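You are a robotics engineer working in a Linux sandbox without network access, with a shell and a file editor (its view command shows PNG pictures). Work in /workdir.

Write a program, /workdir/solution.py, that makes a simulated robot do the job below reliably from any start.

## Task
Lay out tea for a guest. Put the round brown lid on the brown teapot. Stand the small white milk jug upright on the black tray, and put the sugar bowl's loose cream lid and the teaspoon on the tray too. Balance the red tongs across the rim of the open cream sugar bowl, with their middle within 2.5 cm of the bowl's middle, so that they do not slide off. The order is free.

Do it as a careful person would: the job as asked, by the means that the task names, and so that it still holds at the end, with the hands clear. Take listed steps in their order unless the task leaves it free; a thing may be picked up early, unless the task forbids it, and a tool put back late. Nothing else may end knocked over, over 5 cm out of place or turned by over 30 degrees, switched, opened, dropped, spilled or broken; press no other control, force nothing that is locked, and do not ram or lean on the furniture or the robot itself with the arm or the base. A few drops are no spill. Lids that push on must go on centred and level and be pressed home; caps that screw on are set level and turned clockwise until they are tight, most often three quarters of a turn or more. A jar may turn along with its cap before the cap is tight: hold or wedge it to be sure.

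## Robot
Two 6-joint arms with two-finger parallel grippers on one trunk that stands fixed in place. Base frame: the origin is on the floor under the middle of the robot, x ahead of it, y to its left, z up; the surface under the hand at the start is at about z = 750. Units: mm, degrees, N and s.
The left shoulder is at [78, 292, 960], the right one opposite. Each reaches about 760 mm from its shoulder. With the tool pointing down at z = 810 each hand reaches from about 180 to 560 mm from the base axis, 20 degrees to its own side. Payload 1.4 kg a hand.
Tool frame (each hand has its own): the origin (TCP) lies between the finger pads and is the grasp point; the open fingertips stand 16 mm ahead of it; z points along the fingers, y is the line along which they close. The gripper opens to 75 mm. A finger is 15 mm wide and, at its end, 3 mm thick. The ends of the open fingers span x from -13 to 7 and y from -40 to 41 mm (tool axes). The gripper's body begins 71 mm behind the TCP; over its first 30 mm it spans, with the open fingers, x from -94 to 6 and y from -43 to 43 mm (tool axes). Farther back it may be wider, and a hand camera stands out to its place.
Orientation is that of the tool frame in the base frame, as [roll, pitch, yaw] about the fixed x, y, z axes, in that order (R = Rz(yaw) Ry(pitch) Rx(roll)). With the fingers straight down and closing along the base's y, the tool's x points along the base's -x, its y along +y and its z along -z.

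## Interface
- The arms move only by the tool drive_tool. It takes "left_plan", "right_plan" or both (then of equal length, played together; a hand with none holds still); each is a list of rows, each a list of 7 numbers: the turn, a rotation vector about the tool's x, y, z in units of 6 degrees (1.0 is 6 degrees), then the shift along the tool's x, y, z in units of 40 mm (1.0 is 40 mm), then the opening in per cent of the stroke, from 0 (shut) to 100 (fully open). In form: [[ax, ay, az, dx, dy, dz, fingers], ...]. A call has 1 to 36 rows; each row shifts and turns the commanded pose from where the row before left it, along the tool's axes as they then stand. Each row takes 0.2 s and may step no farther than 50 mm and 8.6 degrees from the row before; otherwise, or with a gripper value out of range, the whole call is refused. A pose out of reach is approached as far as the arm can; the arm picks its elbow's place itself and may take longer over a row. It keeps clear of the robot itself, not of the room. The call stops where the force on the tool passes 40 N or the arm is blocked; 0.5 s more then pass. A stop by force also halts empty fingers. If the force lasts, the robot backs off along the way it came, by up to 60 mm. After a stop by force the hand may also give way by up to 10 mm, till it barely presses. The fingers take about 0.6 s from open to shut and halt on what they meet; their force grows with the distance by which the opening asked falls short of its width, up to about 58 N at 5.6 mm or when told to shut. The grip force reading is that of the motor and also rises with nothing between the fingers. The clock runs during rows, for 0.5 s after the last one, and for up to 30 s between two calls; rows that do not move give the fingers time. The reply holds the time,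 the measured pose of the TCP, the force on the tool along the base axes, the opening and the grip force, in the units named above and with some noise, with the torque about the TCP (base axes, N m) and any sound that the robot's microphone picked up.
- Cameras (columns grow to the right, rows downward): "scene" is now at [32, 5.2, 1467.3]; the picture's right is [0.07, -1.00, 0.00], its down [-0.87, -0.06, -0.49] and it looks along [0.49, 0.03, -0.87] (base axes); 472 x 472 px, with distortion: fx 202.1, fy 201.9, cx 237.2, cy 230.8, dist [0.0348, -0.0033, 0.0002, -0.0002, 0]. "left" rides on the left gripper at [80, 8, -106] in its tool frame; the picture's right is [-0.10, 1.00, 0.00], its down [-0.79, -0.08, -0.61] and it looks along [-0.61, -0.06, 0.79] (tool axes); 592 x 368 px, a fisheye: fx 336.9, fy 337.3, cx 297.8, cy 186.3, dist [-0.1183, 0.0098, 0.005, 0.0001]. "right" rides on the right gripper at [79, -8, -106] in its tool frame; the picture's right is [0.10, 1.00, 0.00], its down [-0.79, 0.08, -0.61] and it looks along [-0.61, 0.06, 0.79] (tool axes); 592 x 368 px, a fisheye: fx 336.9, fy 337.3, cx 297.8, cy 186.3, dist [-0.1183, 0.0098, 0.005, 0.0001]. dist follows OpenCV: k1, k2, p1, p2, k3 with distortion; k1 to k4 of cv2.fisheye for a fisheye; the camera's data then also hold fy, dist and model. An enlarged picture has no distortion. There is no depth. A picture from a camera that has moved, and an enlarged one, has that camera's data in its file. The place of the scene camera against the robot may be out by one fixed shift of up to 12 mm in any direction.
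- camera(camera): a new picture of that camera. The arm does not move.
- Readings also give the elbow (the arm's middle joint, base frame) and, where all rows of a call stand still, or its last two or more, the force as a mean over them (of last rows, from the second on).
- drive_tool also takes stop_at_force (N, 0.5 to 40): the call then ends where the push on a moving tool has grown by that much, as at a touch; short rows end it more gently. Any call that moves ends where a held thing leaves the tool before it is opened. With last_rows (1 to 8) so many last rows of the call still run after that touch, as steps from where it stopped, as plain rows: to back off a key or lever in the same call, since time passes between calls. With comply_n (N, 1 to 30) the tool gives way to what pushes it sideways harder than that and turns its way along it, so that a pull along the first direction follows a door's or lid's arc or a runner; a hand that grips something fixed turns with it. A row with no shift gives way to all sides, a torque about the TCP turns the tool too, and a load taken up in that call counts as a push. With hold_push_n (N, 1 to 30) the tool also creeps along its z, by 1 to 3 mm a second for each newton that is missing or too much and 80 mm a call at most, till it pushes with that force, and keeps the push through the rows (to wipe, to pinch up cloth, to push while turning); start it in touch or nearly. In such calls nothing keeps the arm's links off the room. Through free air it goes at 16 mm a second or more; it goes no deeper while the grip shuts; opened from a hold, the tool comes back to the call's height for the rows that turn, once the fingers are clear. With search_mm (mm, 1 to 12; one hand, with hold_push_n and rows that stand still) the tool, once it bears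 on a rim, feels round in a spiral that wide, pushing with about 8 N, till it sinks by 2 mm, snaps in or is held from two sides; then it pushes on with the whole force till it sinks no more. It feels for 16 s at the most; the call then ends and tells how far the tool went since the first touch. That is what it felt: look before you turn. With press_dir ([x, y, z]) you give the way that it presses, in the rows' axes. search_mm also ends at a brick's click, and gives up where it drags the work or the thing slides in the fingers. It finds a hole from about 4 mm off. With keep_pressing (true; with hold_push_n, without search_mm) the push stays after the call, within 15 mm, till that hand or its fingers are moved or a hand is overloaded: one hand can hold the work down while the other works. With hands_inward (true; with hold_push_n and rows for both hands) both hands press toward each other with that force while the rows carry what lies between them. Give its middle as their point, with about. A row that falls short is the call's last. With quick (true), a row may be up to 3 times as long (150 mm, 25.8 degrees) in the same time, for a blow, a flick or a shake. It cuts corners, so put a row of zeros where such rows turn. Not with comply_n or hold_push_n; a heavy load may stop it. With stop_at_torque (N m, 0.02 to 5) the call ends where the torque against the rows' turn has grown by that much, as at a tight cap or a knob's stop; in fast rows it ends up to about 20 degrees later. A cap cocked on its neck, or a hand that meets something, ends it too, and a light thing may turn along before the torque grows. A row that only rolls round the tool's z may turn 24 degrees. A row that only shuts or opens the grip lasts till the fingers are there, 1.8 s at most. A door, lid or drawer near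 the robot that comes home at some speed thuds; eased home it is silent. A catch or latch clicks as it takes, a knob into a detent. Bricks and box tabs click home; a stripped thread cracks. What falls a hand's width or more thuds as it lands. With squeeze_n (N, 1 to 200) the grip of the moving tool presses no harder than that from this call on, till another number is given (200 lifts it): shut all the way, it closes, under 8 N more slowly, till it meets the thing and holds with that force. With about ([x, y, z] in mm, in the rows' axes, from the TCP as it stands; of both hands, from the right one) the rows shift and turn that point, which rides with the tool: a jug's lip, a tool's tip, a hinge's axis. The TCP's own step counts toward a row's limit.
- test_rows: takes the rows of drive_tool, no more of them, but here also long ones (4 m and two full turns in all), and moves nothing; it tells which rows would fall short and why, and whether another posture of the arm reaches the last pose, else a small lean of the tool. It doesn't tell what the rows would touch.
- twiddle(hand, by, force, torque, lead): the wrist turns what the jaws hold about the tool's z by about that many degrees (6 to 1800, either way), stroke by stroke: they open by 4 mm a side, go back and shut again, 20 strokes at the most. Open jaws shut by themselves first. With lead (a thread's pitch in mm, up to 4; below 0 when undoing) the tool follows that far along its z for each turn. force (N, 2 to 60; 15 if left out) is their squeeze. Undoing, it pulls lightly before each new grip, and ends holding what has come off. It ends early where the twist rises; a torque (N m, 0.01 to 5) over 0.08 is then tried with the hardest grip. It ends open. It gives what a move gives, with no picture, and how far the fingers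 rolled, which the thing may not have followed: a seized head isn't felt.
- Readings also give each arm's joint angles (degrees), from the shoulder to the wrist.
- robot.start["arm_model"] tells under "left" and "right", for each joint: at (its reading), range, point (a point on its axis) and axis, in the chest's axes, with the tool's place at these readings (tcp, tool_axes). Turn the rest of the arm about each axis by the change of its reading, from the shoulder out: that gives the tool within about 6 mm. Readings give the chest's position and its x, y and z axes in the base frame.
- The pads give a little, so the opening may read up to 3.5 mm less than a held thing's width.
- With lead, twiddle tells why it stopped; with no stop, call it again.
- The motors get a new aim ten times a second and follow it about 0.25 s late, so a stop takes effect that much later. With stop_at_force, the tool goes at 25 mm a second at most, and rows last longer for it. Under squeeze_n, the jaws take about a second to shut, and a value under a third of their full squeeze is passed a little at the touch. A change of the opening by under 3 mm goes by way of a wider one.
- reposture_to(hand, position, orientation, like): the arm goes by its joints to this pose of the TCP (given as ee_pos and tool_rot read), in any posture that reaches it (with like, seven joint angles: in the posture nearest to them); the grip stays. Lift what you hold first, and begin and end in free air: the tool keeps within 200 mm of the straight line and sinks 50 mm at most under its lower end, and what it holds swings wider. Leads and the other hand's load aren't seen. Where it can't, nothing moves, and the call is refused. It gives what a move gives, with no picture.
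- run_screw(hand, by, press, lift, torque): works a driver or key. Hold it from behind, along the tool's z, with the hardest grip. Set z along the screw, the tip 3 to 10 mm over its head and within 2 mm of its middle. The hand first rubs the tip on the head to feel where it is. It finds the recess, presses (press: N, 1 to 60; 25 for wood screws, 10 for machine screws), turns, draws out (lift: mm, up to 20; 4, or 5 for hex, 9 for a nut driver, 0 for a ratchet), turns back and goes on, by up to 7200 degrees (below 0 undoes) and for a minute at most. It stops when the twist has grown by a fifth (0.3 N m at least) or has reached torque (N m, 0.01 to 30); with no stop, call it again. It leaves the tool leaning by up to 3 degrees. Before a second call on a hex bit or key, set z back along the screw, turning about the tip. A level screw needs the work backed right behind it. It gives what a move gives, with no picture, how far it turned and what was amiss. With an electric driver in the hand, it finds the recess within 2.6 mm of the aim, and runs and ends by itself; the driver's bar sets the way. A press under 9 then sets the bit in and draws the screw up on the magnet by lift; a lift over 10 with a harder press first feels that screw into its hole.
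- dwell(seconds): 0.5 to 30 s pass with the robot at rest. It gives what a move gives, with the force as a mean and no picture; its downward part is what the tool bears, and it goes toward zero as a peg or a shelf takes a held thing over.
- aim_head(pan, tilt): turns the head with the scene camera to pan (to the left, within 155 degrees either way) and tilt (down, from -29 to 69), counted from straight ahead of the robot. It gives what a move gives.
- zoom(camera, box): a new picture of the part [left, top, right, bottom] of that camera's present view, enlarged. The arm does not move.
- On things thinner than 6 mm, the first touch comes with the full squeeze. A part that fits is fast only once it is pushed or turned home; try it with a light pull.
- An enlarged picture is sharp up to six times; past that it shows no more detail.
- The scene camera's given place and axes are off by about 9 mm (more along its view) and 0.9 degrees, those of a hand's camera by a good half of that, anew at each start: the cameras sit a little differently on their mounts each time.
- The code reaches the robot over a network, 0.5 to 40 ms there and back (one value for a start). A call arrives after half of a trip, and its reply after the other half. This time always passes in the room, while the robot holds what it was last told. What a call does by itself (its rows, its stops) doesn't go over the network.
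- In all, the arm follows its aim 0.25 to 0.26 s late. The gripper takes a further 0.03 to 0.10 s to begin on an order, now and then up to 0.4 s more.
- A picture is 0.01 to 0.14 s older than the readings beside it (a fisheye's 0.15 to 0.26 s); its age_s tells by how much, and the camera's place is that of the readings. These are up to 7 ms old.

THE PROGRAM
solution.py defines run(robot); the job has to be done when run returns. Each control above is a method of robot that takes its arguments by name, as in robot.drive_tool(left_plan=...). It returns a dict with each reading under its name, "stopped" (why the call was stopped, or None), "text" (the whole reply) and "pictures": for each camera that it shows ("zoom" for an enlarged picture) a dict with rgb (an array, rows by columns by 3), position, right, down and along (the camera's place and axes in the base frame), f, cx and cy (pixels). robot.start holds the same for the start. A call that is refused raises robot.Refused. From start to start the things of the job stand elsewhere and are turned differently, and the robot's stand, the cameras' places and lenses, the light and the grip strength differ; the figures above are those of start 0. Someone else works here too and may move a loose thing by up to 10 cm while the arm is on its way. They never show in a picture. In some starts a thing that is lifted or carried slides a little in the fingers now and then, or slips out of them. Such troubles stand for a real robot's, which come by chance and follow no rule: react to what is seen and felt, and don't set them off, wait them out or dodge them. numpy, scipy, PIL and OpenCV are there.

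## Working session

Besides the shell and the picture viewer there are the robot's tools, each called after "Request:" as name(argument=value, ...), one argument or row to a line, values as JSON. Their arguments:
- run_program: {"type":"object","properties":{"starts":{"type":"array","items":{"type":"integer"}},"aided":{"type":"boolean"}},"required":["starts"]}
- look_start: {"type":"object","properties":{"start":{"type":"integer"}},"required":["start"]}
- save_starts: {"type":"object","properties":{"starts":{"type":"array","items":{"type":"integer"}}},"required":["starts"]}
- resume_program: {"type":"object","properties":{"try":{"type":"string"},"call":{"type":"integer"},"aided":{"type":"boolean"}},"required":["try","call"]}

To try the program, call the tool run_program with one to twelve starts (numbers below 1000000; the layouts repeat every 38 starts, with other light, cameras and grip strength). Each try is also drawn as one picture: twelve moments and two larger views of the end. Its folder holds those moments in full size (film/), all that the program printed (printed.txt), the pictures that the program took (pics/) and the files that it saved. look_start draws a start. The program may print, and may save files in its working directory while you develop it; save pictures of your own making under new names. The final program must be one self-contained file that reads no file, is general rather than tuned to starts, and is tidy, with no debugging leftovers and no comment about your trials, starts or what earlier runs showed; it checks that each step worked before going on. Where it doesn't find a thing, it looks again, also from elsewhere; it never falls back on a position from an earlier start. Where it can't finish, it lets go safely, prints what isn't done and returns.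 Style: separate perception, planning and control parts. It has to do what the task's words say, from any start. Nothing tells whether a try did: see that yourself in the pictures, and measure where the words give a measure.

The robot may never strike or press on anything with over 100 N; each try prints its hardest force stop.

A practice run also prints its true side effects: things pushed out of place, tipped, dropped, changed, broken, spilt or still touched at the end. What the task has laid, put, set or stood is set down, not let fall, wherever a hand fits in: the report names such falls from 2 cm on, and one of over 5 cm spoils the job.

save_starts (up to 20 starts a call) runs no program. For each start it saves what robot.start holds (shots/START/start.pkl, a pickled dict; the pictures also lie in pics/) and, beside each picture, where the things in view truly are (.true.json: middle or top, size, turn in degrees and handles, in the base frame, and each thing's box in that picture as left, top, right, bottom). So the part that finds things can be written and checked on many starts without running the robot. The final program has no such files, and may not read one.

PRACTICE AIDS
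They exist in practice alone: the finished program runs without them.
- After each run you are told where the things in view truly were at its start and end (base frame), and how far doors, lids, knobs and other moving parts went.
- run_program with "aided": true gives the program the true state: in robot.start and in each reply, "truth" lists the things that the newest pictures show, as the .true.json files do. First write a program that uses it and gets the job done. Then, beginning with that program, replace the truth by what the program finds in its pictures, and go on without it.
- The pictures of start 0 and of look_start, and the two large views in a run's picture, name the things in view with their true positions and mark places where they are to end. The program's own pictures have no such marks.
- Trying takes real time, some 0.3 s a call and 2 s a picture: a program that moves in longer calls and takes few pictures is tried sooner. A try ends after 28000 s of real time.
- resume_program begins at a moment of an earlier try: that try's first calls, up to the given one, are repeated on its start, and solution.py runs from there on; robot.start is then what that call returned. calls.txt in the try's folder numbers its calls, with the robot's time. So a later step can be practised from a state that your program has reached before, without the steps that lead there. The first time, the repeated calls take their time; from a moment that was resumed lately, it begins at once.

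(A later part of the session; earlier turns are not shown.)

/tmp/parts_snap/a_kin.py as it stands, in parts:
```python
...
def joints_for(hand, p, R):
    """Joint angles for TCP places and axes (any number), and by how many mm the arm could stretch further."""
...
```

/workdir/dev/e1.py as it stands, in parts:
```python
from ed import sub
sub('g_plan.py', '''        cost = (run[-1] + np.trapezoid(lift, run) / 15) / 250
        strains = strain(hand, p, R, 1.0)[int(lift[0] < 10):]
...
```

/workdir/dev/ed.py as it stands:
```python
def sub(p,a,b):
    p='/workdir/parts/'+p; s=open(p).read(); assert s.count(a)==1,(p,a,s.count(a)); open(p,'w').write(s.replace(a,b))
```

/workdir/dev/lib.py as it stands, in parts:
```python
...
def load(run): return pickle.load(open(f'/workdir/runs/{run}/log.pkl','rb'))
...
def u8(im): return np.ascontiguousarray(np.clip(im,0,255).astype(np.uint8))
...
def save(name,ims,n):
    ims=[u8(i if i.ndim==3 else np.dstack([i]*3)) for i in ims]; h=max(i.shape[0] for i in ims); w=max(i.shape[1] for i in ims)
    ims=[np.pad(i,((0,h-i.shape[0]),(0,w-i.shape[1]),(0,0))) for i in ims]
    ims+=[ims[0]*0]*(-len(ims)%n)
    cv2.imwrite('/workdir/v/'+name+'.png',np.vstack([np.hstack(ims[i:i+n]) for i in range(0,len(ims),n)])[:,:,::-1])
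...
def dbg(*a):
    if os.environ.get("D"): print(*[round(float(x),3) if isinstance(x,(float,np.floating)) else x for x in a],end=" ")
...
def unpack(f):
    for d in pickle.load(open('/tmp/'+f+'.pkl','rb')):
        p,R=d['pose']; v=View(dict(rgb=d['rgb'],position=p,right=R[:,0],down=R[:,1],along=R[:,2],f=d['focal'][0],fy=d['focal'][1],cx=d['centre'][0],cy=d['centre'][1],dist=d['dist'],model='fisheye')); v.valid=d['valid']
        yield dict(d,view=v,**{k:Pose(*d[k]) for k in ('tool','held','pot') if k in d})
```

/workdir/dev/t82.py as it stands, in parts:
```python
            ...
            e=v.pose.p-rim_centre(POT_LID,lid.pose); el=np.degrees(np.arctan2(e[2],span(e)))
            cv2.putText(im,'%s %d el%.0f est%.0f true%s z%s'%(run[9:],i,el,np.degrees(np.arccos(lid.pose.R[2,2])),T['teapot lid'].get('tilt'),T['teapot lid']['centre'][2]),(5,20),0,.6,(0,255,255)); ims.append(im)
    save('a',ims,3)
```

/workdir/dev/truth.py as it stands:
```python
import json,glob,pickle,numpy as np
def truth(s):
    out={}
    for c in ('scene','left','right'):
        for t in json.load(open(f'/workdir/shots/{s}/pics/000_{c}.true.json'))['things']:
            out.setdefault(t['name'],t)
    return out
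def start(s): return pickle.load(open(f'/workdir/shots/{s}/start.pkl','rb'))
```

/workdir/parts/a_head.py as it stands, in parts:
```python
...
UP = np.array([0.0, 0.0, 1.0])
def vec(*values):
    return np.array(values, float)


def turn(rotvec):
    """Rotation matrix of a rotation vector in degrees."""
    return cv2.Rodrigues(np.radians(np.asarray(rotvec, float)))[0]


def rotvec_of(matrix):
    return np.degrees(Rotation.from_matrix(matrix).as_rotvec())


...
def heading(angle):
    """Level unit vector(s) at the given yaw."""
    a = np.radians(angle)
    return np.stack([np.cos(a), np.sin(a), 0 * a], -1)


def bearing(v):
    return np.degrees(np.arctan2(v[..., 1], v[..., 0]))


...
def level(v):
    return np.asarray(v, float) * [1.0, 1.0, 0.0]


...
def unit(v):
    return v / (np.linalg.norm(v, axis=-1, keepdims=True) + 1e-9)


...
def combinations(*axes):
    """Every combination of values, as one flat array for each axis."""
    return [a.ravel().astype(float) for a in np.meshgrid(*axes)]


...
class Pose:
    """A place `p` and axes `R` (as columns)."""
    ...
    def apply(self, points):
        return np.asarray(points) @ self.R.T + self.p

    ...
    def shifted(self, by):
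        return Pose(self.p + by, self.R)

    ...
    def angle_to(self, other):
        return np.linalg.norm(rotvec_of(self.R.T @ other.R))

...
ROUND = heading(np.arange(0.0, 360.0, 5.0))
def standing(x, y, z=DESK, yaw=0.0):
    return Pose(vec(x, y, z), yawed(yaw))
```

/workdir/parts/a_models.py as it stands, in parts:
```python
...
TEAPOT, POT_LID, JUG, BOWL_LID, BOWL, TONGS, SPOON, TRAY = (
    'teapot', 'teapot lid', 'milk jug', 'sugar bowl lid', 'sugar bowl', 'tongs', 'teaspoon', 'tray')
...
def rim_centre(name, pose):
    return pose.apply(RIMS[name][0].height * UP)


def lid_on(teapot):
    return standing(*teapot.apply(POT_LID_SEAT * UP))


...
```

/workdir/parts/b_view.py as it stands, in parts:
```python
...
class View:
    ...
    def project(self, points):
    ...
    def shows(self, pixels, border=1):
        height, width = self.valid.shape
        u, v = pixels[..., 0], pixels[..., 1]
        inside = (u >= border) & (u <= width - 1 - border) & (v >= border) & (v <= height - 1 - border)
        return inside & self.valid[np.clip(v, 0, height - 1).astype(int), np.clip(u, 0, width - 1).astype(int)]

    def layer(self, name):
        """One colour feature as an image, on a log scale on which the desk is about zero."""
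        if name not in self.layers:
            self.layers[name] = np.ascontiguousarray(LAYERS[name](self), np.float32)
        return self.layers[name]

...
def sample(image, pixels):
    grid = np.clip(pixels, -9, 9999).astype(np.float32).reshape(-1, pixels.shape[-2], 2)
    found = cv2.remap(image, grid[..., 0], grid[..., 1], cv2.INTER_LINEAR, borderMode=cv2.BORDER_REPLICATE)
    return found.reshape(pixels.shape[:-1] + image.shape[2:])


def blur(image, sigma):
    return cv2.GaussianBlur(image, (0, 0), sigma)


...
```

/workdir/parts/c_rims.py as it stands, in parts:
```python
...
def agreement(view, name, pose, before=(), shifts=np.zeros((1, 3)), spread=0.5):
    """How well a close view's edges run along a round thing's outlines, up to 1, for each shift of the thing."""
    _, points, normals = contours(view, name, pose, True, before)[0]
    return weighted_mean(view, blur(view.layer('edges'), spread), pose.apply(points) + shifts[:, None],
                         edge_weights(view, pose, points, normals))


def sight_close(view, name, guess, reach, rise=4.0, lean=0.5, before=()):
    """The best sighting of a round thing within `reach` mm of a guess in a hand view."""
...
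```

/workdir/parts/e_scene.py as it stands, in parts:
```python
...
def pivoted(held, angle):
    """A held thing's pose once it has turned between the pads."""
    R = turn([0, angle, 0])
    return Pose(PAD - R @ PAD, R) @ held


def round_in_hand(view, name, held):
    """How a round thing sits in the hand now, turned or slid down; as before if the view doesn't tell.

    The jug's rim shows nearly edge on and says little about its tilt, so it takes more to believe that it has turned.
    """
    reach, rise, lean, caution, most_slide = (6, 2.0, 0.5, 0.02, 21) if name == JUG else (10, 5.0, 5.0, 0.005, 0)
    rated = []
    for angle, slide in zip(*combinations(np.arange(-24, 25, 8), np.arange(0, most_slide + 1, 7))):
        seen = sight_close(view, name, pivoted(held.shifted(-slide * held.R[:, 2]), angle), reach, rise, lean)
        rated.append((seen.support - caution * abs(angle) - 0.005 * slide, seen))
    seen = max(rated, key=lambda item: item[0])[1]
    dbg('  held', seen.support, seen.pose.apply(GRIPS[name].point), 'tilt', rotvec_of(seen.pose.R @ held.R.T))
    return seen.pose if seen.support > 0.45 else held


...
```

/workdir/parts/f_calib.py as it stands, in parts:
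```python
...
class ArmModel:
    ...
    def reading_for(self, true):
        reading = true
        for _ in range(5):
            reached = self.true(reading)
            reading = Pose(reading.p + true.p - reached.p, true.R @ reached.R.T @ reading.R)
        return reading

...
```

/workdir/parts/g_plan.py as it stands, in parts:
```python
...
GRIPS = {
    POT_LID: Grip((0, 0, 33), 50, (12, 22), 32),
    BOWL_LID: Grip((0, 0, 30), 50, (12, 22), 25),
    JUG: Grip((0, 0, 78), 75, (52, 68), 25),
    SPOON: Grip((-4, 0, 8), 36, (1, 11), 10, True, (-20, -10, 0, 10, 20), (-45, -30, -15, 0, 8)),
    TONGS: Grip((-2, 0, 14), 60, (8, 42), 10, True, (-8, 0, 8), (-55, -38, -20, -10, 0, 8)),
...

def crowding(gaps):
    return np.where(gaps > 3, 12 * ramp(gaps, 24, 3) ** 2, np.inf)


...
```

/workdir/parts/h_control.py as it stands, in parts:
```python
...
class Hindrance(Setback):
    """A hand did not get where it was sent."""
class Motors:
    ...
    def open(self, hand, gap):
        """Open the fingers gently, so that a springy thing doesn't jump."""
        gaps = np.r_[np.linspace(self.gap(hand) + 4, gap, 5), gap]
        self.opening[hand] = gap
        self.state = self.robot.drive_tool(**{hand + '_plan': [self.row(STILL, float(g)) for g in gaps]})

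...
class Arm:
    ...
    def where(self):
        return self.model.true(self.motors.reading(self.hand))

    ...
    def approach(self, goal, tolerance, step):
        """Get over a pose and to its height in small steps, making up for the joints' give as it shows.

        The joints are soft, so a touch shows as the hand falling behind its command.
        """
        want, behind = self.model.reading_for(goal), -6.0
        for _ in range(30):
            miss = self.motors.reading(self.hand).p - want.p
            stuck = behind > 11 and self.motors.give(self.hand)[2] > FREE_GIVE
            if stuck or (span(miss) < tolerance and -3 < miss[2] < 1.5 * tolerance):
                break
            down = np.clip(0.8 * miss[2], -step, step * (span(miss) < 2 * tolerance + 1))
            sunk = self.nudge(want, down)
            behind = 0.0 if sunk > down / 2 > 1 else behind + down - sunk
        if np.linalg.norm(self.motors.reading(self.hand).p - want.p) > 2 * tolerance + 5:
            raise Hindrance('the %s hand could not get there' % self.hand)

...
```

```bash
cd /workdir/dev; PYTHONPATH=. python3 - <<'E'
from ed import sub
sub('e_scene.py', """    reach, rise, lean, caution, most_slide = (6, 2.0, 0.5, 0.02, 21) if name == JUG else (10, 5.0, 5.0, 0.005, 0)
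    rated = []
    for angle, slide in zip(*combinations(np.arange(-24, 25, 8), np.arange(0, most_slide + 1, 7))):
        seen = sight_close(view, name, pivoted(held.shifted(-slide * held.R[:, 2]), angle), reach, rise, lean)
        rated.append((seen.support - caution * abs(angle) - 0.005 * slide, seen))
    seen = max(rated, key=lambda item: item[0])[1]
    dbg('  held', seen.support, seen.pose.apply(GRIPS[name].point), 'tilt', rotvec_of(seen.pose.R @ held.R.T))
    return seen.pose if seen.support > 0.45 else held
""", """    reach, rise, caution = (6, 2.0, 0.02) if name == JUG else (10, 5.0, 0.005)
    slides, leans = ((0, 7, 14, 21), [0.5]) if name == JUG else ([0], (0.5, 5.0))
    rated = [(agreement(view, name, held)[0] + 0.04, held)]
    for angle, slide, lean in zip(*combinations(np.arange(-24, 25, 8), slides, leans)):
        seen = sight_close(view, name, pivoted(held.shifted(-slide * held.R[:, 2]), angle), reach, rise, lean)
        if seen.support > 0.45:
            rated.append((seen.support - caution * seen.pose.angle_to(held) - 0.005 * slide, seen.pose))
    rating, pose = max(rated, key=lambda item: item[0])
    dbg('  held', rating, pose.apply(GRIPS[name].point), 'tilt', rotvec_of(pose.R @ held.R.T))
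    return pose
""")
sub('h_control.py', """        want, behind = self.model.reading_for(goal), -6.0
        for _ in range(30):
""", """        want, behind = self.model.reading_for(goal), -6.0
        if not within_reach(self.hand, want):
            raise Hindrance('the %s hand does not reach that far' % self.hand)
        for _ in range(30):
""")
sub('g_plan.py', """def crowding(gaps):""", """def within_reach(hand, pose):
    return joints_for(hand, pose.p, pose.R)[1] > 0


def crowding(gaps):""")
E
python3 - <<'E'
from lib import *
import re
# how the robot's own 'short by' relates to my spare
for run,ii in (('042_start337',(72,74,75,76,78,80)),('042_start231',(71,73,74))):
    L=load(run)
    for i in ii:
        d=L[i][1]; R=Rotation.from_euler('xyz',d['left_tool_rot'],degrees=True).as_matrix(); j,s=joints_for('left',vec(*d['left_ee_pos']),R)
        print(run,i,s.round(1),j.round(0),d['left_joint angles'],re.findall(r'short by [\d.]+',d['text']))
E
```

```text
042_start337 72 7.3 [15. 63. 33. 31.  0. -2.] [-15.3, 63.3, 0.0, 33.2, 30.6, 90.3, -1.5] []
042_start337 74 0.5 [15. 70. 19. 38.  0. -2.] [-15.4, 70.4, 0.0, 18.5, 37.9, 90.2, -1.6] ['short by 8.0']
042_start337 75 0.5 [15. 72. 19. 40.  0. -2.] [-15.4, 72.1, 0.0, 18.6, 40.4, 90.2, -1.6] ['short by 12.0']
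042_start337 76 0.1 [15. 73. 16. 42.  0. -2.] [-15.4, 73.1, 0.0, 16.3, 41.5, 90.3, -1.6] ['short by 9.0']
042_start337 78 1.3 [15. 71. 22. 39.  0. -2.] [-15.4, 70.7, 0.0, 21.6, 39.5, 90.2, -1.6] ['short by 7.0']
042_start337 80 1.9 [15. 70. 24. 39.  0. -2.] [-15.4, 70.3, 0.0, 23.1, 39.5, 90.3, -1.6] ['short by 8.0']
042_start231 71 7.9 [14. 62. 34. 41. -2. -2.] [-13.9, 62.3, 0.0, 33.7, 40.9, 88.4, -2.0] []
042_start231 73 0.7 [14. 70. 20. 49. -1. -2.] [-13.9, 69.4, 0.0, 20.7, 48.0, 88.6, -1.6] ['short by 4.0']
042_start231 74 0.4 [14. 70. 18. 50. -1. -2.] [-13.8, 69.8, 0.0, 18.9, 49.2, 88.8, -1.6] ['short by 12.0']
```

```bash
cd /workdir/dev; cat > t89.py <<'E'
from lib import *
part=int(sys.argv[1]); res=[]
for k,d in enumerate(unpack('lidchecks')):
    if k%2!=part: continue
    v,teapot=d['view'],d['pot']; place=lid_on(teapot).p
    guesses = [standing(*place)] + [Pose(place + 4 * UP, turn(16 * axis)) for axis in ROUND[::9]]
    c=[sight_close(v,POT_LID,g,12,4.,4.) for g in guesses]; lid=max(c,key=lambda s:s.support)
    lev=sight_close(v,POT_LID,guesses[0],12,4.,0.5)
    pot = sight_close(v, TEAPOT, teapot, 10, 3.0, 0.5, [(POT_LID, lid.pose)])
    centre = rim_centre(POT_LID, lid.pose)
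    off = np.linalg.norm(np.cross(centre - rim_centre(POT_LID, lid_on(pot.pose)), unit(centre - v.pose.p)))
    pp=lambda s:(s.support,s.pose.p,s.pose.R)
    res.append(dict(k=k,run=d['run'],i=d['i'],el=d['el'],tilt=d['tilt'],z=d['z'],lid=pp(lid),lev=pp(lev),pot=pp(pot),off=off,est=np.degrees(np.arccos(lid.pose.R[2,2])),c=[pp(s) for s in c]))
pickle.dump(res,open('/tmp/chk%d.pkl'%part,'wb'))
E
python3 t89.py 0 & python3 t89.py 1; wait; python3 - <<'E'
from lib import *
R=sorted(pickle.load(open('/tmp/chk0.pkl','rb'))+pickle.load(open('/tmp/chk1.pkl','rb')),key=lambda r:r['k'])
for r in R:
    ok=r['lid'][0]>.35 and r['est']<5 and r['off']<7; true=r['tilt']<=3 and r['z']<856
    if ok!=true: print(r['k'],r['run'],r['i'],'el %.0f true %d z %d | est %.1f sup %.2f lev %.2f off %.1f pot %.2f'%(r['el'],r['tilt'],r['z'],r['est'],r['lid'][0],r['lev'][0],r['off'],r['pot'][0]))
print(Counter((r['tilt']) for r in R))
print('seated gain',np.percentile([r['lid'][0]-r['lev'][0] for r in R if r['tilt']<=3],[50,90,97,100]),'askew gain',np.percentile([r['lid'][0]-r['lev'][0] for r in R if r['tilt']>3],[0,3,10,25,50]))
E
```

```text
46 027_start126 663 el 14 true 0 z 854 | est 1.2 sup 0.34 lev 0.36 off 1.6 pot 0.44
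52 031_start64 101 el 18 true 6 z 857 | est 2.2 sup 0.52 lev 0.50 off 4.1 pot 0.51
53 031_start71 168 el 9 true 9 z 857 | est 4.2 sup 0.65 lev 0.63 off 4.0 pot 0.74
56 032_start50 150 el 17 true 0 z 854 | est 5.6 sup 0.62 lev 0.59 off 2.3 pot 0.59
128 041_start337 140 el 20 true 0 z 854 | est 9.6 sup 0.69 lev 0.67 off 1.6 pot 0.60
129 041_start337 165 el 21 true 0 z 854 | est 9.5 sup 0.72 lev 0.63 off 1.6 pot 0.57
131 041_start337 524 el 16 true 7 z 857 | est 1.3 sup 0.65 lev 0.64 off 4.9 pot 0.47
155 042_start169 176 el 24 true 9 z 857 | est 3.3 sup 0.76 lev 0.73 off 5.1 pot 0.65
167 042_start169 612 el 29 true 8 z 857 | est 4.1 sup 0.72 lev 0.70 off 2.9 pot 0.59
172 042_start231 160 el 30 true 7 z 857 | est 4.8 sup 0.67 lev 0.53 off 5.4 pot 0.37
173 042_start231 183 el 23 true 7 z 857 | est 3.2 sup 0.57 lev 0.57 off 6.0 pot 0.47
203 042_start240 583 el 13 true 6 z 857 | est 3.3 sup 0.74 lev 0.71 off 2.5 pot 0.63
204 042_start240 607 el 19 true 6 z 857 | est 4.7 sup 0.76 lev 0.66 off 2.1 pot 0.61
218 042_start254 733 el 19 true 0 z 854 | est 14.7 sup 0.47 lev 0.43 off 6.3 pot 0.34
Counter({0: 151, 7: 15, 16: 14, 6: 11, 9: 9, 13: 7, 11: 6, 8: 4, 14: 2, 18: 2, 20: 2, 19: 2, 1: 1, 10: 1, 12: 1, 17: 1})
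seated gain [0.   0.01 0.02 0.09] askew gain [-0.    0.    0.02  0.07  0.13]
```

```bash
cd /workdir/dev; cat > t90.py <<'E'
from lib import *
R=sorted(pickle.load(open('/tmp/chk0.pkl','rb'))+pickle.load(open('/tmp/chk1.pkl','rb')),key=lambda r:r['k'])
want=list(map(int,sys.argv[1].split(','))); ims={}
for k,d in enumerate(unpack('lidchecks')):
    if k not in want: continue
    v=d['view']; r=R[k]; lid=Pose(*r['lid'][1:]); c=v.project(rim_centre(POT_LID,lid)).astype(int)
    S=1.5; im=u8((v.rgb/255)**.55*255*1.1); im=cv2.resize(im,None,fx=S,fy=S,interpolation=cv2.INTER_CUBIC); c=(c*S).astype(int)
    im=np.pad(im,((300,300),(300,300),(0,0)))[300+c[1]-110:300+c[1]+120,300+c[0]-180:300+c[0]+180].copy()
    cv2.putText(im,'%d el%.0f est%.0f true%s'%(k,r['el'],r['est'],r['tilt']),(5,222),0,.55,(0,255,255)); ims[k]=im
save('a',[ims[k] for k in want],4)
E
python3 t90.py 52,53,131,155,167,172,173,203,204,46,56,128,218,10,60,100
```

```text
(no output)
```

View /workdir/v/a.png

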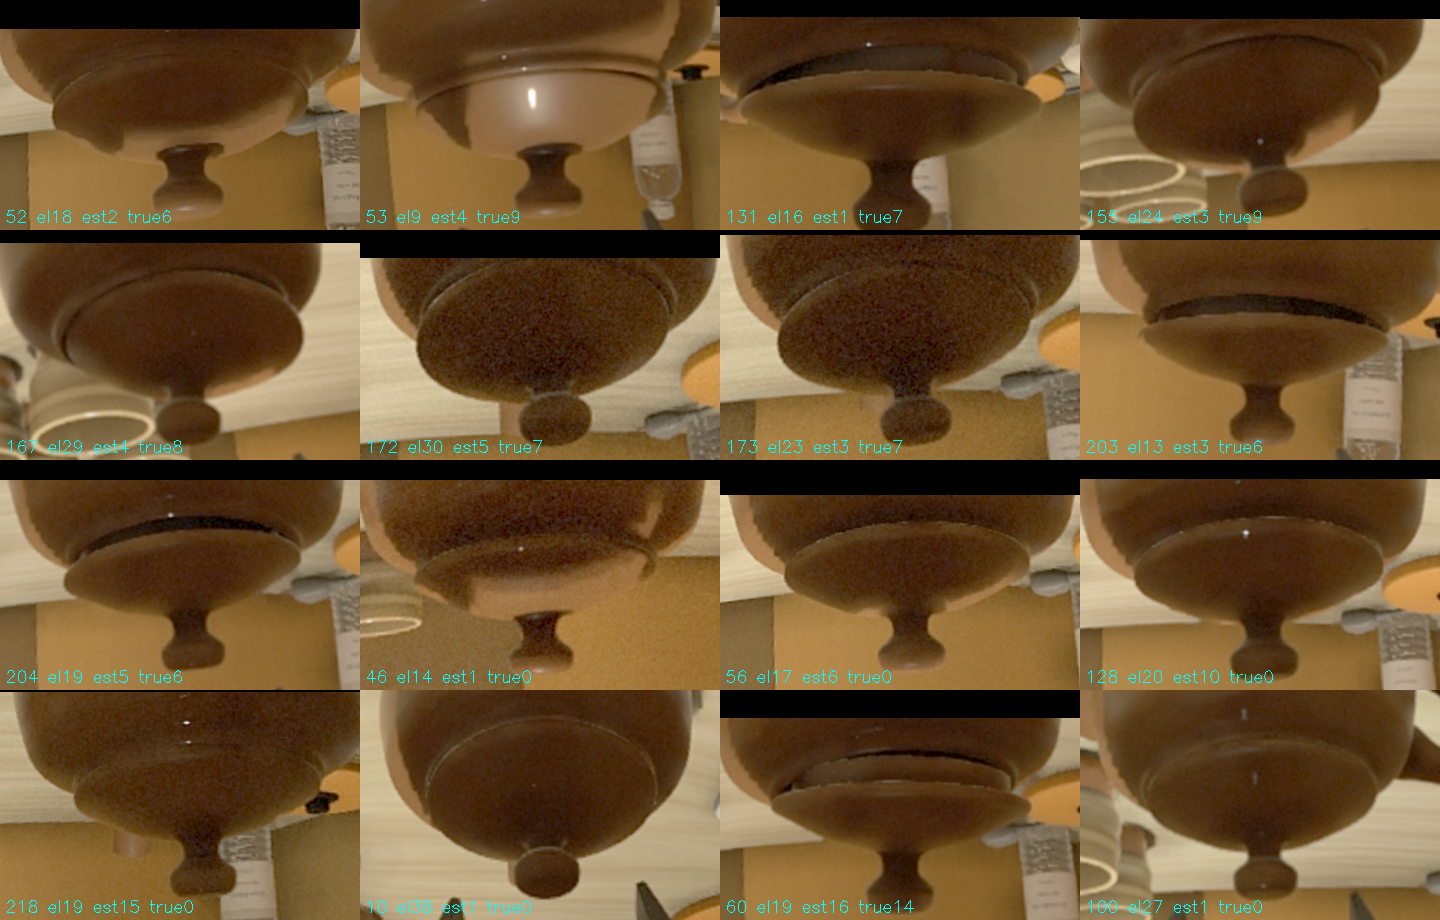

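```bash
cd /workdir/dev; cat > t91.py <<'E'
from lib import *
R=sorted(pickle.load(open('/tmp/chk0.pkl','rb'))+pickle.load(open('/tmp/chk1.pkl','rb')),key=lambda r:r['k'])
F=[]
for r,d in zip(R,unpack('lidchecks')):
    v=d['view']; lid=Pose(*r['lid'][1:]); pot=Pose(*r['pot'][1:])
    near=unit(level(v.pose.p-lid.p)); side=np.cross(UP,near)
    n=lid.R[:,2]; toward=np.degrees(np.arcsin(n@near)); sw=np.degrees(np.arcsin(n@side))
    sight=unit(lid.p-v.pose.p); upv=unit(np.cross(side,sight)); upv*=np.sign(upv[2])
    dc=rim_centre(POT_LID,lid)-rim_centre(POT_LID,lid_on(pot))
    kn=lid.apply(34*UP)-lid_on(pot).apply(34*UP)
    # dark gap
    arc=heading(bearing(near)+np.linspace(-55,55,23))
    pts=lid.p+34*arc[None]+np.arange(-6,10,0.7)[:,None,None]*UP
    px=v.project(pts); img=blur(v.layer('light'),1.5); val=np.where(v.shows(px),sample(img,px),np.nan)
    red=np.where(v.shows(px),sample(blur(v.layer('red'),1.5),px),np.nan)
    dark=np.nanmedian(np.nanmedian(val,0)-np.nanmin(val,0)); grey=np.nanmedian(np.nanmedian(red,0)-np.nanmin(red,0))
    F.append((r['k'],r['tilt']>3,r['el'],r['est'],toward,sw,dc@upv,dc@side,dark,grey,r['lid'][0]-r['lev'][0],kn@upv,r['tilt']))
F=np.array(F,float); np.save('/tmp/F.npy',F); S=F[F[:,1]==0]
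print('k ask el est toward side up lat dark grey gain knob true')
print('seated pct'); print(np.nanpercentile(S[:,3:12],[0,3,50,90,97,100],axis=0))
for f in F[(F[:,1]==1)&(F[:,3]<7)]: print(f)
print()
for f in S[S[:,3]>3.3]: print(f)
E
python3 t91.py 2>&1 | grep -v Warn
```

```text
  dark=np.nanmedian(np.nanmedian(val,0)-np.nanmin(val,0)); grey=np.nanmedian(np.nanmedian(red,0)-np.nanmin(red,0))
k ask el est toward side up lat dark grey gain knob true
seated pct
[[  0.03 -12.54  -1.76  -2.71  -3.89   0.07   0.03  -0.02  -2.47]
 [  0.16  -3.09  -0.35  -2.14  -2.08   0.09   0.04  -0.01  -1.94]
 [  0.85  -0.34   0.47   0.41   0.3    0.15   0.1    0.     0.6 ]
 [  2.     0.43   1.1    2.34   2.98   0.23   0.16   0.01   2.58]
 [  3.25   1.13   1.41   3.14   3.75   0.33   0.19   0.02   3.52]
 [ 14.66   3.09   7.48   5.71   6.34   0.58   0.25   0.09   5.76]]
[52.    1.   18.08  2.16  1.39  1.65  4.25 -0.03  0.18  0.1   0.02  4.02  6.  ]
[53.    1.    8.71  4.16  3.91  1.42  4.25 -0.61  0.67  0.07  0.02  3.86  9.  ]
[112.     1.    10.19   4.4    1.51   4.14   6.36  -4.02   0.4    0.19   0.     6.15  11.  ]
[131.     1.    15.77   1.28  -0.78   1.01   1.7   -4.64   0.24   0.15   0.01   1.8    7.  ]
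[137.     1.    35.52   5.99  -1.46  -5.81   1.21   3.49   0.08   0.1    0.12   1.52   6.  ]
[141.     1.    35.87   6.18  -0.94   6.11   1.04  -1.28   0.13   0.1    0.07   1.19   6.  ]
[147.     1.    35.27   6.86  -6.08   3.16   1.53  -0.77   0.11   0.11   0.21   3.12   7.  ]
[154.     1.    28.51   6.04  -4.49  -4.03   2.38   2.6    0.27   0.14   0.04   3.31   7.  ]
[155.     1.    24.49   3.3    3.25  -0.55   5.09   0.57   0.24   0.07   0.03   4.43   9.  ]
[156.     1.    28.68   5.84   5.34  -2.34   5.2    1.74   0.2    0.05   0.     3.86   9.  ]
[159.     1.    30.41   6.31  -1.33  -6.17   2.29   2.34   0.18   0.1    0.01   2.48   6.  ]
[160.     1.    29.13   6.22  -1.24  -6.09   2.44   2.52   0.17   0.09   0.01   2.6    6.  ]
[167.     1.    28.69   4.07   0.36   4.05   2.18  -1.75   0.13   0.09   0.02   2.04   8.  ]
[172.     1.    30.42   4.79   4.37  -1.95   5.14   2.11   0.19   0.08   0.14   4.02   7.  ]
[173.     1.    23.1    3.22   2.65  -1.82   5.76   2.59   0.16   0.1   -0.     5.21   7.  ]
[203.     1.    13.38   3.29  -3.25  -0.53   0.11   2.47   0.58   0.18   0.03   0.45   6.  ]
[204.     1.    18.75   4.68  -4.41  -1.55  -0.21   2.1    0.6    0.2    0.11   0.46   6.  ]
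[215.     1.    10.77   2.31   1.11  -2.03   5.45   9.58   0.4    0.11   0.01   5.33   9.  ]
[216.     1.    19.31   2.2    0.39  -2.17   5.72   8.5    0.34   0.13   0.02   5.65   9.  ]
[223.     1.    21.18   6.85  -6.85   0.22   1.82   1.25   0.17   0.22   0.15   2.87   7.  ]
[224.     1.    19.45   5.24  -4.99  -1.6   -0.37   3.01   0.31   0.33   0.09   0.34   7.  ]

[56.    0.   16.96  5.61 -5.59 -0.46  2.04  1.89  0.27  0.18  0.03  2.8   0.  ]
[77.    0.   19.25  3.43 -3.35  0.7  -2.71  3.01  0.25  0.16  0.03 -2.18  0.  ]
[128.     0.    20.31   9.55  -9.34   1.96   1.2   -1.04   0.2    0.19   0.02   2.59   0.  ]
[129.     0.    20.55   9.47  -9.39   1.19   0.93   1.37   0.17   0.18   0.09   2.29   0.  ]
[218.     0.    18.51  14.66 -12.54   7.48   0.29   6.34   0.18   0.1    0.04   1.39   0.  ]
```

```bash
cd /workdir; ls; ls parts; wc -l parts/*.py; cat build.sh release.sh; ls runs | tail -5
```

```text
__pycache__
build.sh
dev
parts
parts_bak_0
parts_bak_1
parts_bak_2
parts_v1
pics
release.sh
runs
shots
solution.py
start0
v
a_head.py
a_kin.py
a_models.py
b_view.py
c_rims.py
d_stencil.py
e_hand.py
e_scene.py
f_calib.py
g_plan.py
h_control.py
i_job.py
   135 parts/a_head.py
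    35 parts/a_kin.py
   165 parts/a_models.py
   163 parts/b_view.py
   231 parts/c_rims.py
   117 parts/d_stencil.py
    35 parts/e_hand.py
   250 parts/e_scene.py
   147 parts/f_calib.py
   284 parts/g_plan.py
   247 parts/h_control.py
   325 parts/i_job.py
  2134 total
#!/bin/bash
# usage: build.sh [experiment file]
cd /workdir
cat parts/[a-y]_*.py $1 dev/rec.py > solution.py
python3 -m py_compile solution.py
#!/bin/bash
cd /workdir
cat parts/[a-y]_*.py | grep -v '^ *dbg(' > solution.py
python3 -m py_compile solution.py
042_start169
042_start231
042_start240
042_start254
042_start337
```

```bash
cd /workdir; cat parts/i_job.py
```

```text
# ======================================================================================
# The job
# ======================================================================================

# Pitch, swing and height of the looks that calibrate a hand; the second set is for when the first isn't enough.
CALIBRATION_LOOKS = (((15, -25, 945), (35, 0, 925), (20, 25, 935)), ((25, -10, 960), (10, 10, 930), (30, 30, 970)))
# Bearing, distance, swing and pitch of the looks with which a hand searches the desk.
SEARCH_LOOKS = ((25, 420, -55, 20), (10, 270, 0, -5), (-45, 270, 0, -5), (-45, 450, 55, 25), (-10, 480, 0, 25))
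# Shifts along and across the line of sight with which the teapot's lid is tried, and how far it sinks from the rim.
LID_NUDGES = ((-1, 0), (-1, 0), (1.5, 0), (-3.5, 0), (4, 0), (-1, 2), (-1, -2))
LID_SINK = 6.5
MOST_MOVES, MOST_FAILURES, MOST_SEARCHES = 22, 7, 3
TASKS = {POT_LID: 'the lid is not on the teapot', BOWL_LID: "the sugar bowl's lid is not on the tray",
         SPOON: 'the teaspoon is not on the tray', JUG: 'the milk jug is not on the tray',
         TONGS: 'the tongs are not across the sugar bowl'}


class Job:
    """Looks at the desk, moves one thing, and looks again, until all is laid out.

    A thing is `settled` once a hand has set it down and as long as the head sees it in its place.
    """

    def __init__(self, robot):
        self.robot = robot
        self.motors = Motors(robot)
        self.cameras = Cameras(robot, self.motors)
        self.arms = {hand: Arm(self.motors, hand) for hand in HANDS}
        self.things, self.bare = {}, np.zeros((0, 3))
        self.failed, self.empty_places, self.doubted = [], [], []
        self.settled = set()
        self.tongs_grasped = None
        self.searches = 0

    def work(self):
        self.motors.drive({hand: [PARKED[hand]] for hand in HANDS})
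        self.robot.aim_head(pan=8, tilt=56)
        self.calibrate()
        self.survey()
        for _ in range(MOST_MOVES):
            move = choose_move(self.next_up(), self.things, self.bare, self.failed)
            if move is None and not self.may_search():
                break
            went_well = move is not None and self.carry_out(move)
            self.survey()
            if went_well and move.final and move.name not in self.settled:
                print('The %s did not stay in place.' % move.name)
                self.failed.append(move)

    def unfinished(self):
        return [name for name in GOALS if name not in self.settled]

    def next_up(self):
        """The unfinished things that can be tried now; those that keep failing come last."""
        failures = Counter(move.name for move in self.failed)
        return [name for name in sorted(self.unfinished(), key=lambda name: failures[name] // 2)
                if {name, GOALS[name]} <= self.things.keys() and failures[name] < MOST_FAILURES]

    def missing(self):
        return SHAPES.keys() - self.things.keys()

    def may_search(self):
        return bool(self.missing()) and self.searches < MOST_SEARCHES

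    # ---- Getting to know the desk ----

    def calibrate(self):
        for _ in range(3):
            plan = self.cameras.desk()
            things = {name: pose for name in RIMS if (pose := find_round(plan, name))}
            if len(things) >= 3:
                break
        if not things:
            raise Setback('none of the china is in sight')
        calibration, looks, hands = Calibration(plan, things), [], HANDS
        for styles in CALIBRATION_LOOKS:
            for hand in hands:
                own = []
                for style in styles:
                    self.arms[hand].swing(look_pose(hand, self.cameras.mounts[hand], style, things))
                    own.append(self.cameras.raw_look(hand))
                self.arms[hand].swing(PARKED[hand])
                looks += own
                mount = find_mount([look.view for look in looks if look.hand == hand], self.cameras.mounts[hand])
                dbg('mount', mount and mount.p - self.cameras.mounts[hand].p)
                calibration.arms[hand].mount = mount or self.cameras.mounts[hand]
                for look in own:
                    hide_gripper(look.view, calibration.arms[hand].mount, FULL_GAP)
            agreed = calibration.solve(looks)
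            dbg('calib', agreed, calibration.head, *[a.errors for a in calibration.arms.values()])
            hands = [hand for hand in HANDS
                     if agreed[hand] < 5 or calibration.arms[hand].mount is self.cameras.mounts[hand]]
            if not hands:
                break
        self.cameras.head = calibration.head
        for hand, arm in self.arms.items():
            arm.model = calibration.arms[hand]

    def read(self, plan):
        """The things in a plan view; a spoon that has long been missing is believed more readily."""
        return read_desk(plan, self.things, self.empty_places, 0.72 - 0.07 * self.searches * (SPOON not in self.things))

    def survey(self):
        """Find all things afresh; one that may be hidden now keeps the place where it last was."""
        plan = self.cameras.desk()
        seen = self.read(plan)
        for name in (POT_LID, TONGS):
            if GOALS[name] in seen and name not in seen and is_done(name, self.things):
                del self.things[name]
        self.things.update(seen)
        self.bare = bare_places(plan)
        dbg('survey', len(seen), len(self.bare), {n: np.r_[p.p, bearing(p.R[:, 0])].round(1).tolist() for n, p in seen.items()})
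        if self.may_search():
            self.searches += 1
            self.search()
        self.settled = {name for name in self.settled if is_done(name, self.things)}

    def search(self):
        """Look for missing things with the hands' cameras."""
        for hand, arm in self.arms.items():
            side = 1 if hand == 'left' else -1
            for angle, radius, swing, pitch in SEARCH_LOOKS:
                if missing := self.missing():
                    arm.swing(Pose(level(SHOULDERS[hand]) + radius * heading(side * angle) + 950 * UP,
                                   pointing(side * (angle + swing), pitch)))
                    view = self.cameras.look(arm)
                    seen = self.read(plan_view([view], view.pose.p, *DESK_AREA))
                    dbg('search', missing, list(seen))
                    self.things.update({name: seen[name] for name in missing & seen.keys()})
            arm.swing(PARKED[hand])

    def refind(self, view, name, reach):
        """Measure a thing in a hand view."""
        found = locate(view, name, self.things, reach)
        if found is None:
            raise Setback('the hand camera does not find the %s' % name)
        self.things[name] = found
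        return found

    # ---- Moving one thing ----

    def carry_out(self, move):
        """Make a move and take the hand out of the way. False if there was a setback."""
        arm, origin, went_well = self.arms[move.hand], self.things[move.name], True
        dbg('MOVE', move.name, move.hand, move.cost, move.final, np.degrees(np.arcsin(-move.grasp.R[2, 0])), move.grasp.p, move.goal.p)
        try:
            if self.take(arm, move):
                self.put(arm, move.seats)
        except Setback as why:
            print('Moving the %s: %s.' % (move.name, why))
            dbg('SETBACK', why)
            self.failed.append(move)
            self.recover(arm, origin)
            went_well = False
        arm.withdraw(self.things)
        return went_well

    def take(self, arm, move):
        """Grasp and lift a thing. False if a close look shows that there is no need to."""
        name, planned = move.name, self.things[move.name]
        self.motors.opening[arm.hand] = GRIPS[name].gap
        lookout = first_look_pose(name, arm.hand, move.grasp, self.things)
        arm.travel(lookout, self.things)
        arm.approach(lookout, 5, 15)
        view = self.cameras.look(arm)
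        if name == TONGS and (pose := tongs_on_side(view, planned)):
            for step in plan_tipping(move.grasp, pose, self.things):
                arm.approach(step, 2, 6)
            raise Setback('they had to be laid flat first')
        try:
            pose = self.refind(view, name, 20)
        except Setback:
            self.empty_places.append(planned.p)
            self.things.pop(name)
            raise
        arm.approach(moved_along(move.grasp, name, planned, pose).shifted((36 if name == JUG else 20) * UP), 3, 10)
        view = self.cameras.look(arm)
        if name == POT_LID and is_done(name, self.things) and lid_is_seated(view, self.things[TEAPOT]):
            self.settled.add(name)
            return False
        pose = self.refind(view, name, 8)
        grasp = moved_along(move.grasp, name, planned, pose)
        if name == SPOON:
            pose = pose.shifted(arm.creep(grasp, deepest=18 if lies_flat(pose) else 6) * UP)
            arm.relax()
        else:
            arm.approach(grasp, 1.5, 5)
        dbg('pad at', arm.where().local(pose.apply(GRIPS[name].point)), pose.p[2])
        arm.grasp(name, pose)
        if name == TONGS:
            self.tongs_grasped = in_tool_axes(self.cameras.look(arm), arm), arm.held
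        arm.rise(LIFT)
        self.watch_load(arm)
        return True

    def watch_load(self, arm):
        """Look whether the thing is still in the hand and how it sits there. Returns the view."""
        view = self.cameras.look(arm)
        arm.check_load()
        if arm.load == TONGS:
            arm.held = tongs_in_hand(in_tool_axes(view, arm), *self.tongs_grasped)
        elif arm.load in RIMS:
            arm.held = round_in_hand(in_tool_axes(view, arm), arm.load, arm.held)
        return view

    def carry(self, arm, seats):
        """Bring the held thing upright over one of the seats. Returns its pose on that seat and the view of it."""
        for _ in range(3):
            held = arm.held
            carry = plan_carry(arm.load, arm.hand, arm.where(), held, seats, self.things)
            if carry is None:
                raise Setback('there is no way to carry it')
            _, goal, way = carry
            dbg('carry', carry[0], goal.p, max(p.p[2] for p in way) - way[0].p[2])
            arm.follow(way[1:], 25)
            view = self.watch_load(arm)
            if support_of(arm.load, goal.p[2]) == BOWL and arm.held.angle_to(self.tongs_grasped[1]) > 7:
                raise Setback('they have slid in the fingers')
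            if held.angle_to(arm.held) < 7:
                break
        return goal, view

    def put(self, arm, seats):
        """Carry the held thing to one of the seats, set it down and let go."""
        name = arm.load
        goal, view = self.carry(arm, seats)
        on_teapot = support_of(name, goal.p[2]) == TEAPOT
        if on_teapot:
            goal = self.seat_lid(arm, goal)
        else:
            goal = self.aim_at_seat(arm, goal, view)
            above = arm.creep(goal @ arm.held.inverse())
            dbg('  touch', above)
            if above > 15:
                raise Setback('something is in its place')
        arm.let_go()
        self.things[name] = goal
        if on_teapot:
            arm.rise(18)
        if not on_teapot or lid_is_seated(self.cameras.look(arm), self.things[TEAPOT]):
            self.settled.add(name)
        arm.rise(HOVER - 18 * on_teapot)

    def aim_at_seat(self, arm, goal, view, reach=22):
        """The held thing's goal as it is now, from a view of what is to bear it."""
        name, tray = arm.load, self.things.get(TRAY)
        before = [(name, arm.where() @ arm.held)] if name in RIMS else []
        if support := support_of(name, goal.p[2]):
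            old = self.things[support]
            if found := locate(view, support, self.things, reach, before):
                self.things[support] = found
                return goal.shifted(found.p - old.p)
            self.doubt(support)
        elif tray and on_tray(tray, goal.p):
            before += [(other, self.things[other]) for other in ({JUG, BOWL_LID} - {name}) & self.things.keys()]
            if not tray_is_at(view, tray, goal.p, before):
                self.doubt(TRAY)
        return goal

    def doubt(self, support):
        """Give up the move, unless the head has seen the support again at a place where a hand missed it before."""
        place = self.things[support].p
        if not any(span(place - other) < 15 for other in self.doubted):
            self.doubted.append(place)
            raise Setback('the %s is not where it was' % support)

    def seat_lid(self, arm, goal):
        """Centre the lid over the teapot by sight and lower it till it has sunk into the opening.

        A lid that leans sinks with its near edge only; drawn back to that side, the rest of it clears the rim.
        """
        reach = 22
        for along, across in LID_NUDGES:
            for _ in range(3):
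                arm.approach((goal @ arm.held.inverse()).shifted((LID_SINK + 12) * UP), 2.5, 8)
                expected, goal, reach = goal, self.aim_at_seat(arm, goal, self.watch_load(arm), reach), 8
                if np.linalg.norm(goal.p - expected.p) < 6:
                    break
            tool = arm.where()
            outward = unit(np.cross(tool.R[:, 1], UP))
            shift = (along + grazing_error(tool)) * outward + across * np.cross(UP, outward)
            on_rim = (goal @ arm.held.inverse()).shifted(shift + LID_SINK * UP)
            arm.approach(on_rim.shifted(6 * UP), 1, 4)
            above = arm.creep(on_rim, 3.0)
            dbg('  lid above', above)
            if above < -LID_SINK / 2:
                if not lies_flat(goal):
                    arm.slide(-7 * outward)
                return goal
        raise Setback('it does not sink into the opening')

    def recover(self, arm, origin):
        """Set a held thing back where it came from, or else down where it is, and clear the hand."""
        with suppress(Setback):
            if arm.load:
                arm.rise(12)
                self.put(arm, Seats(origin.p[None], np.zeros(1)))
                return
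        self.set_down(arm)
        arm.rise(HOVER)

    def set_down(self, arm):
        """Lower a held thing till something bears it, and let go."""
        if arm.load:
            with suppress(Setback):
                with suppress(Hindrance):
                    arm.creep(arm.where().shifted((DESK - (arm.where() @ arm.held).p[2]) * UP))
                arm.let_go()


def run(robot):
    job = Job(robot)
    try:
        job.work()
    except Exception as why:  # Whatever the reason, nothing may be left in a hand.
        print('Stopped: %s.' % why)
        dbg(traceback.format_exc())
        for arm in job.arms.values():
            with suppress(robot.Refused):
                job.set_down(arm)
                arm.withdraw(job.things)
    unfinished = job.unfinished()
    print('Not done: %s.' % '; '.join(TASKS[name] for name in unfinished) if unfinished else 'Tea is laid out.')
```

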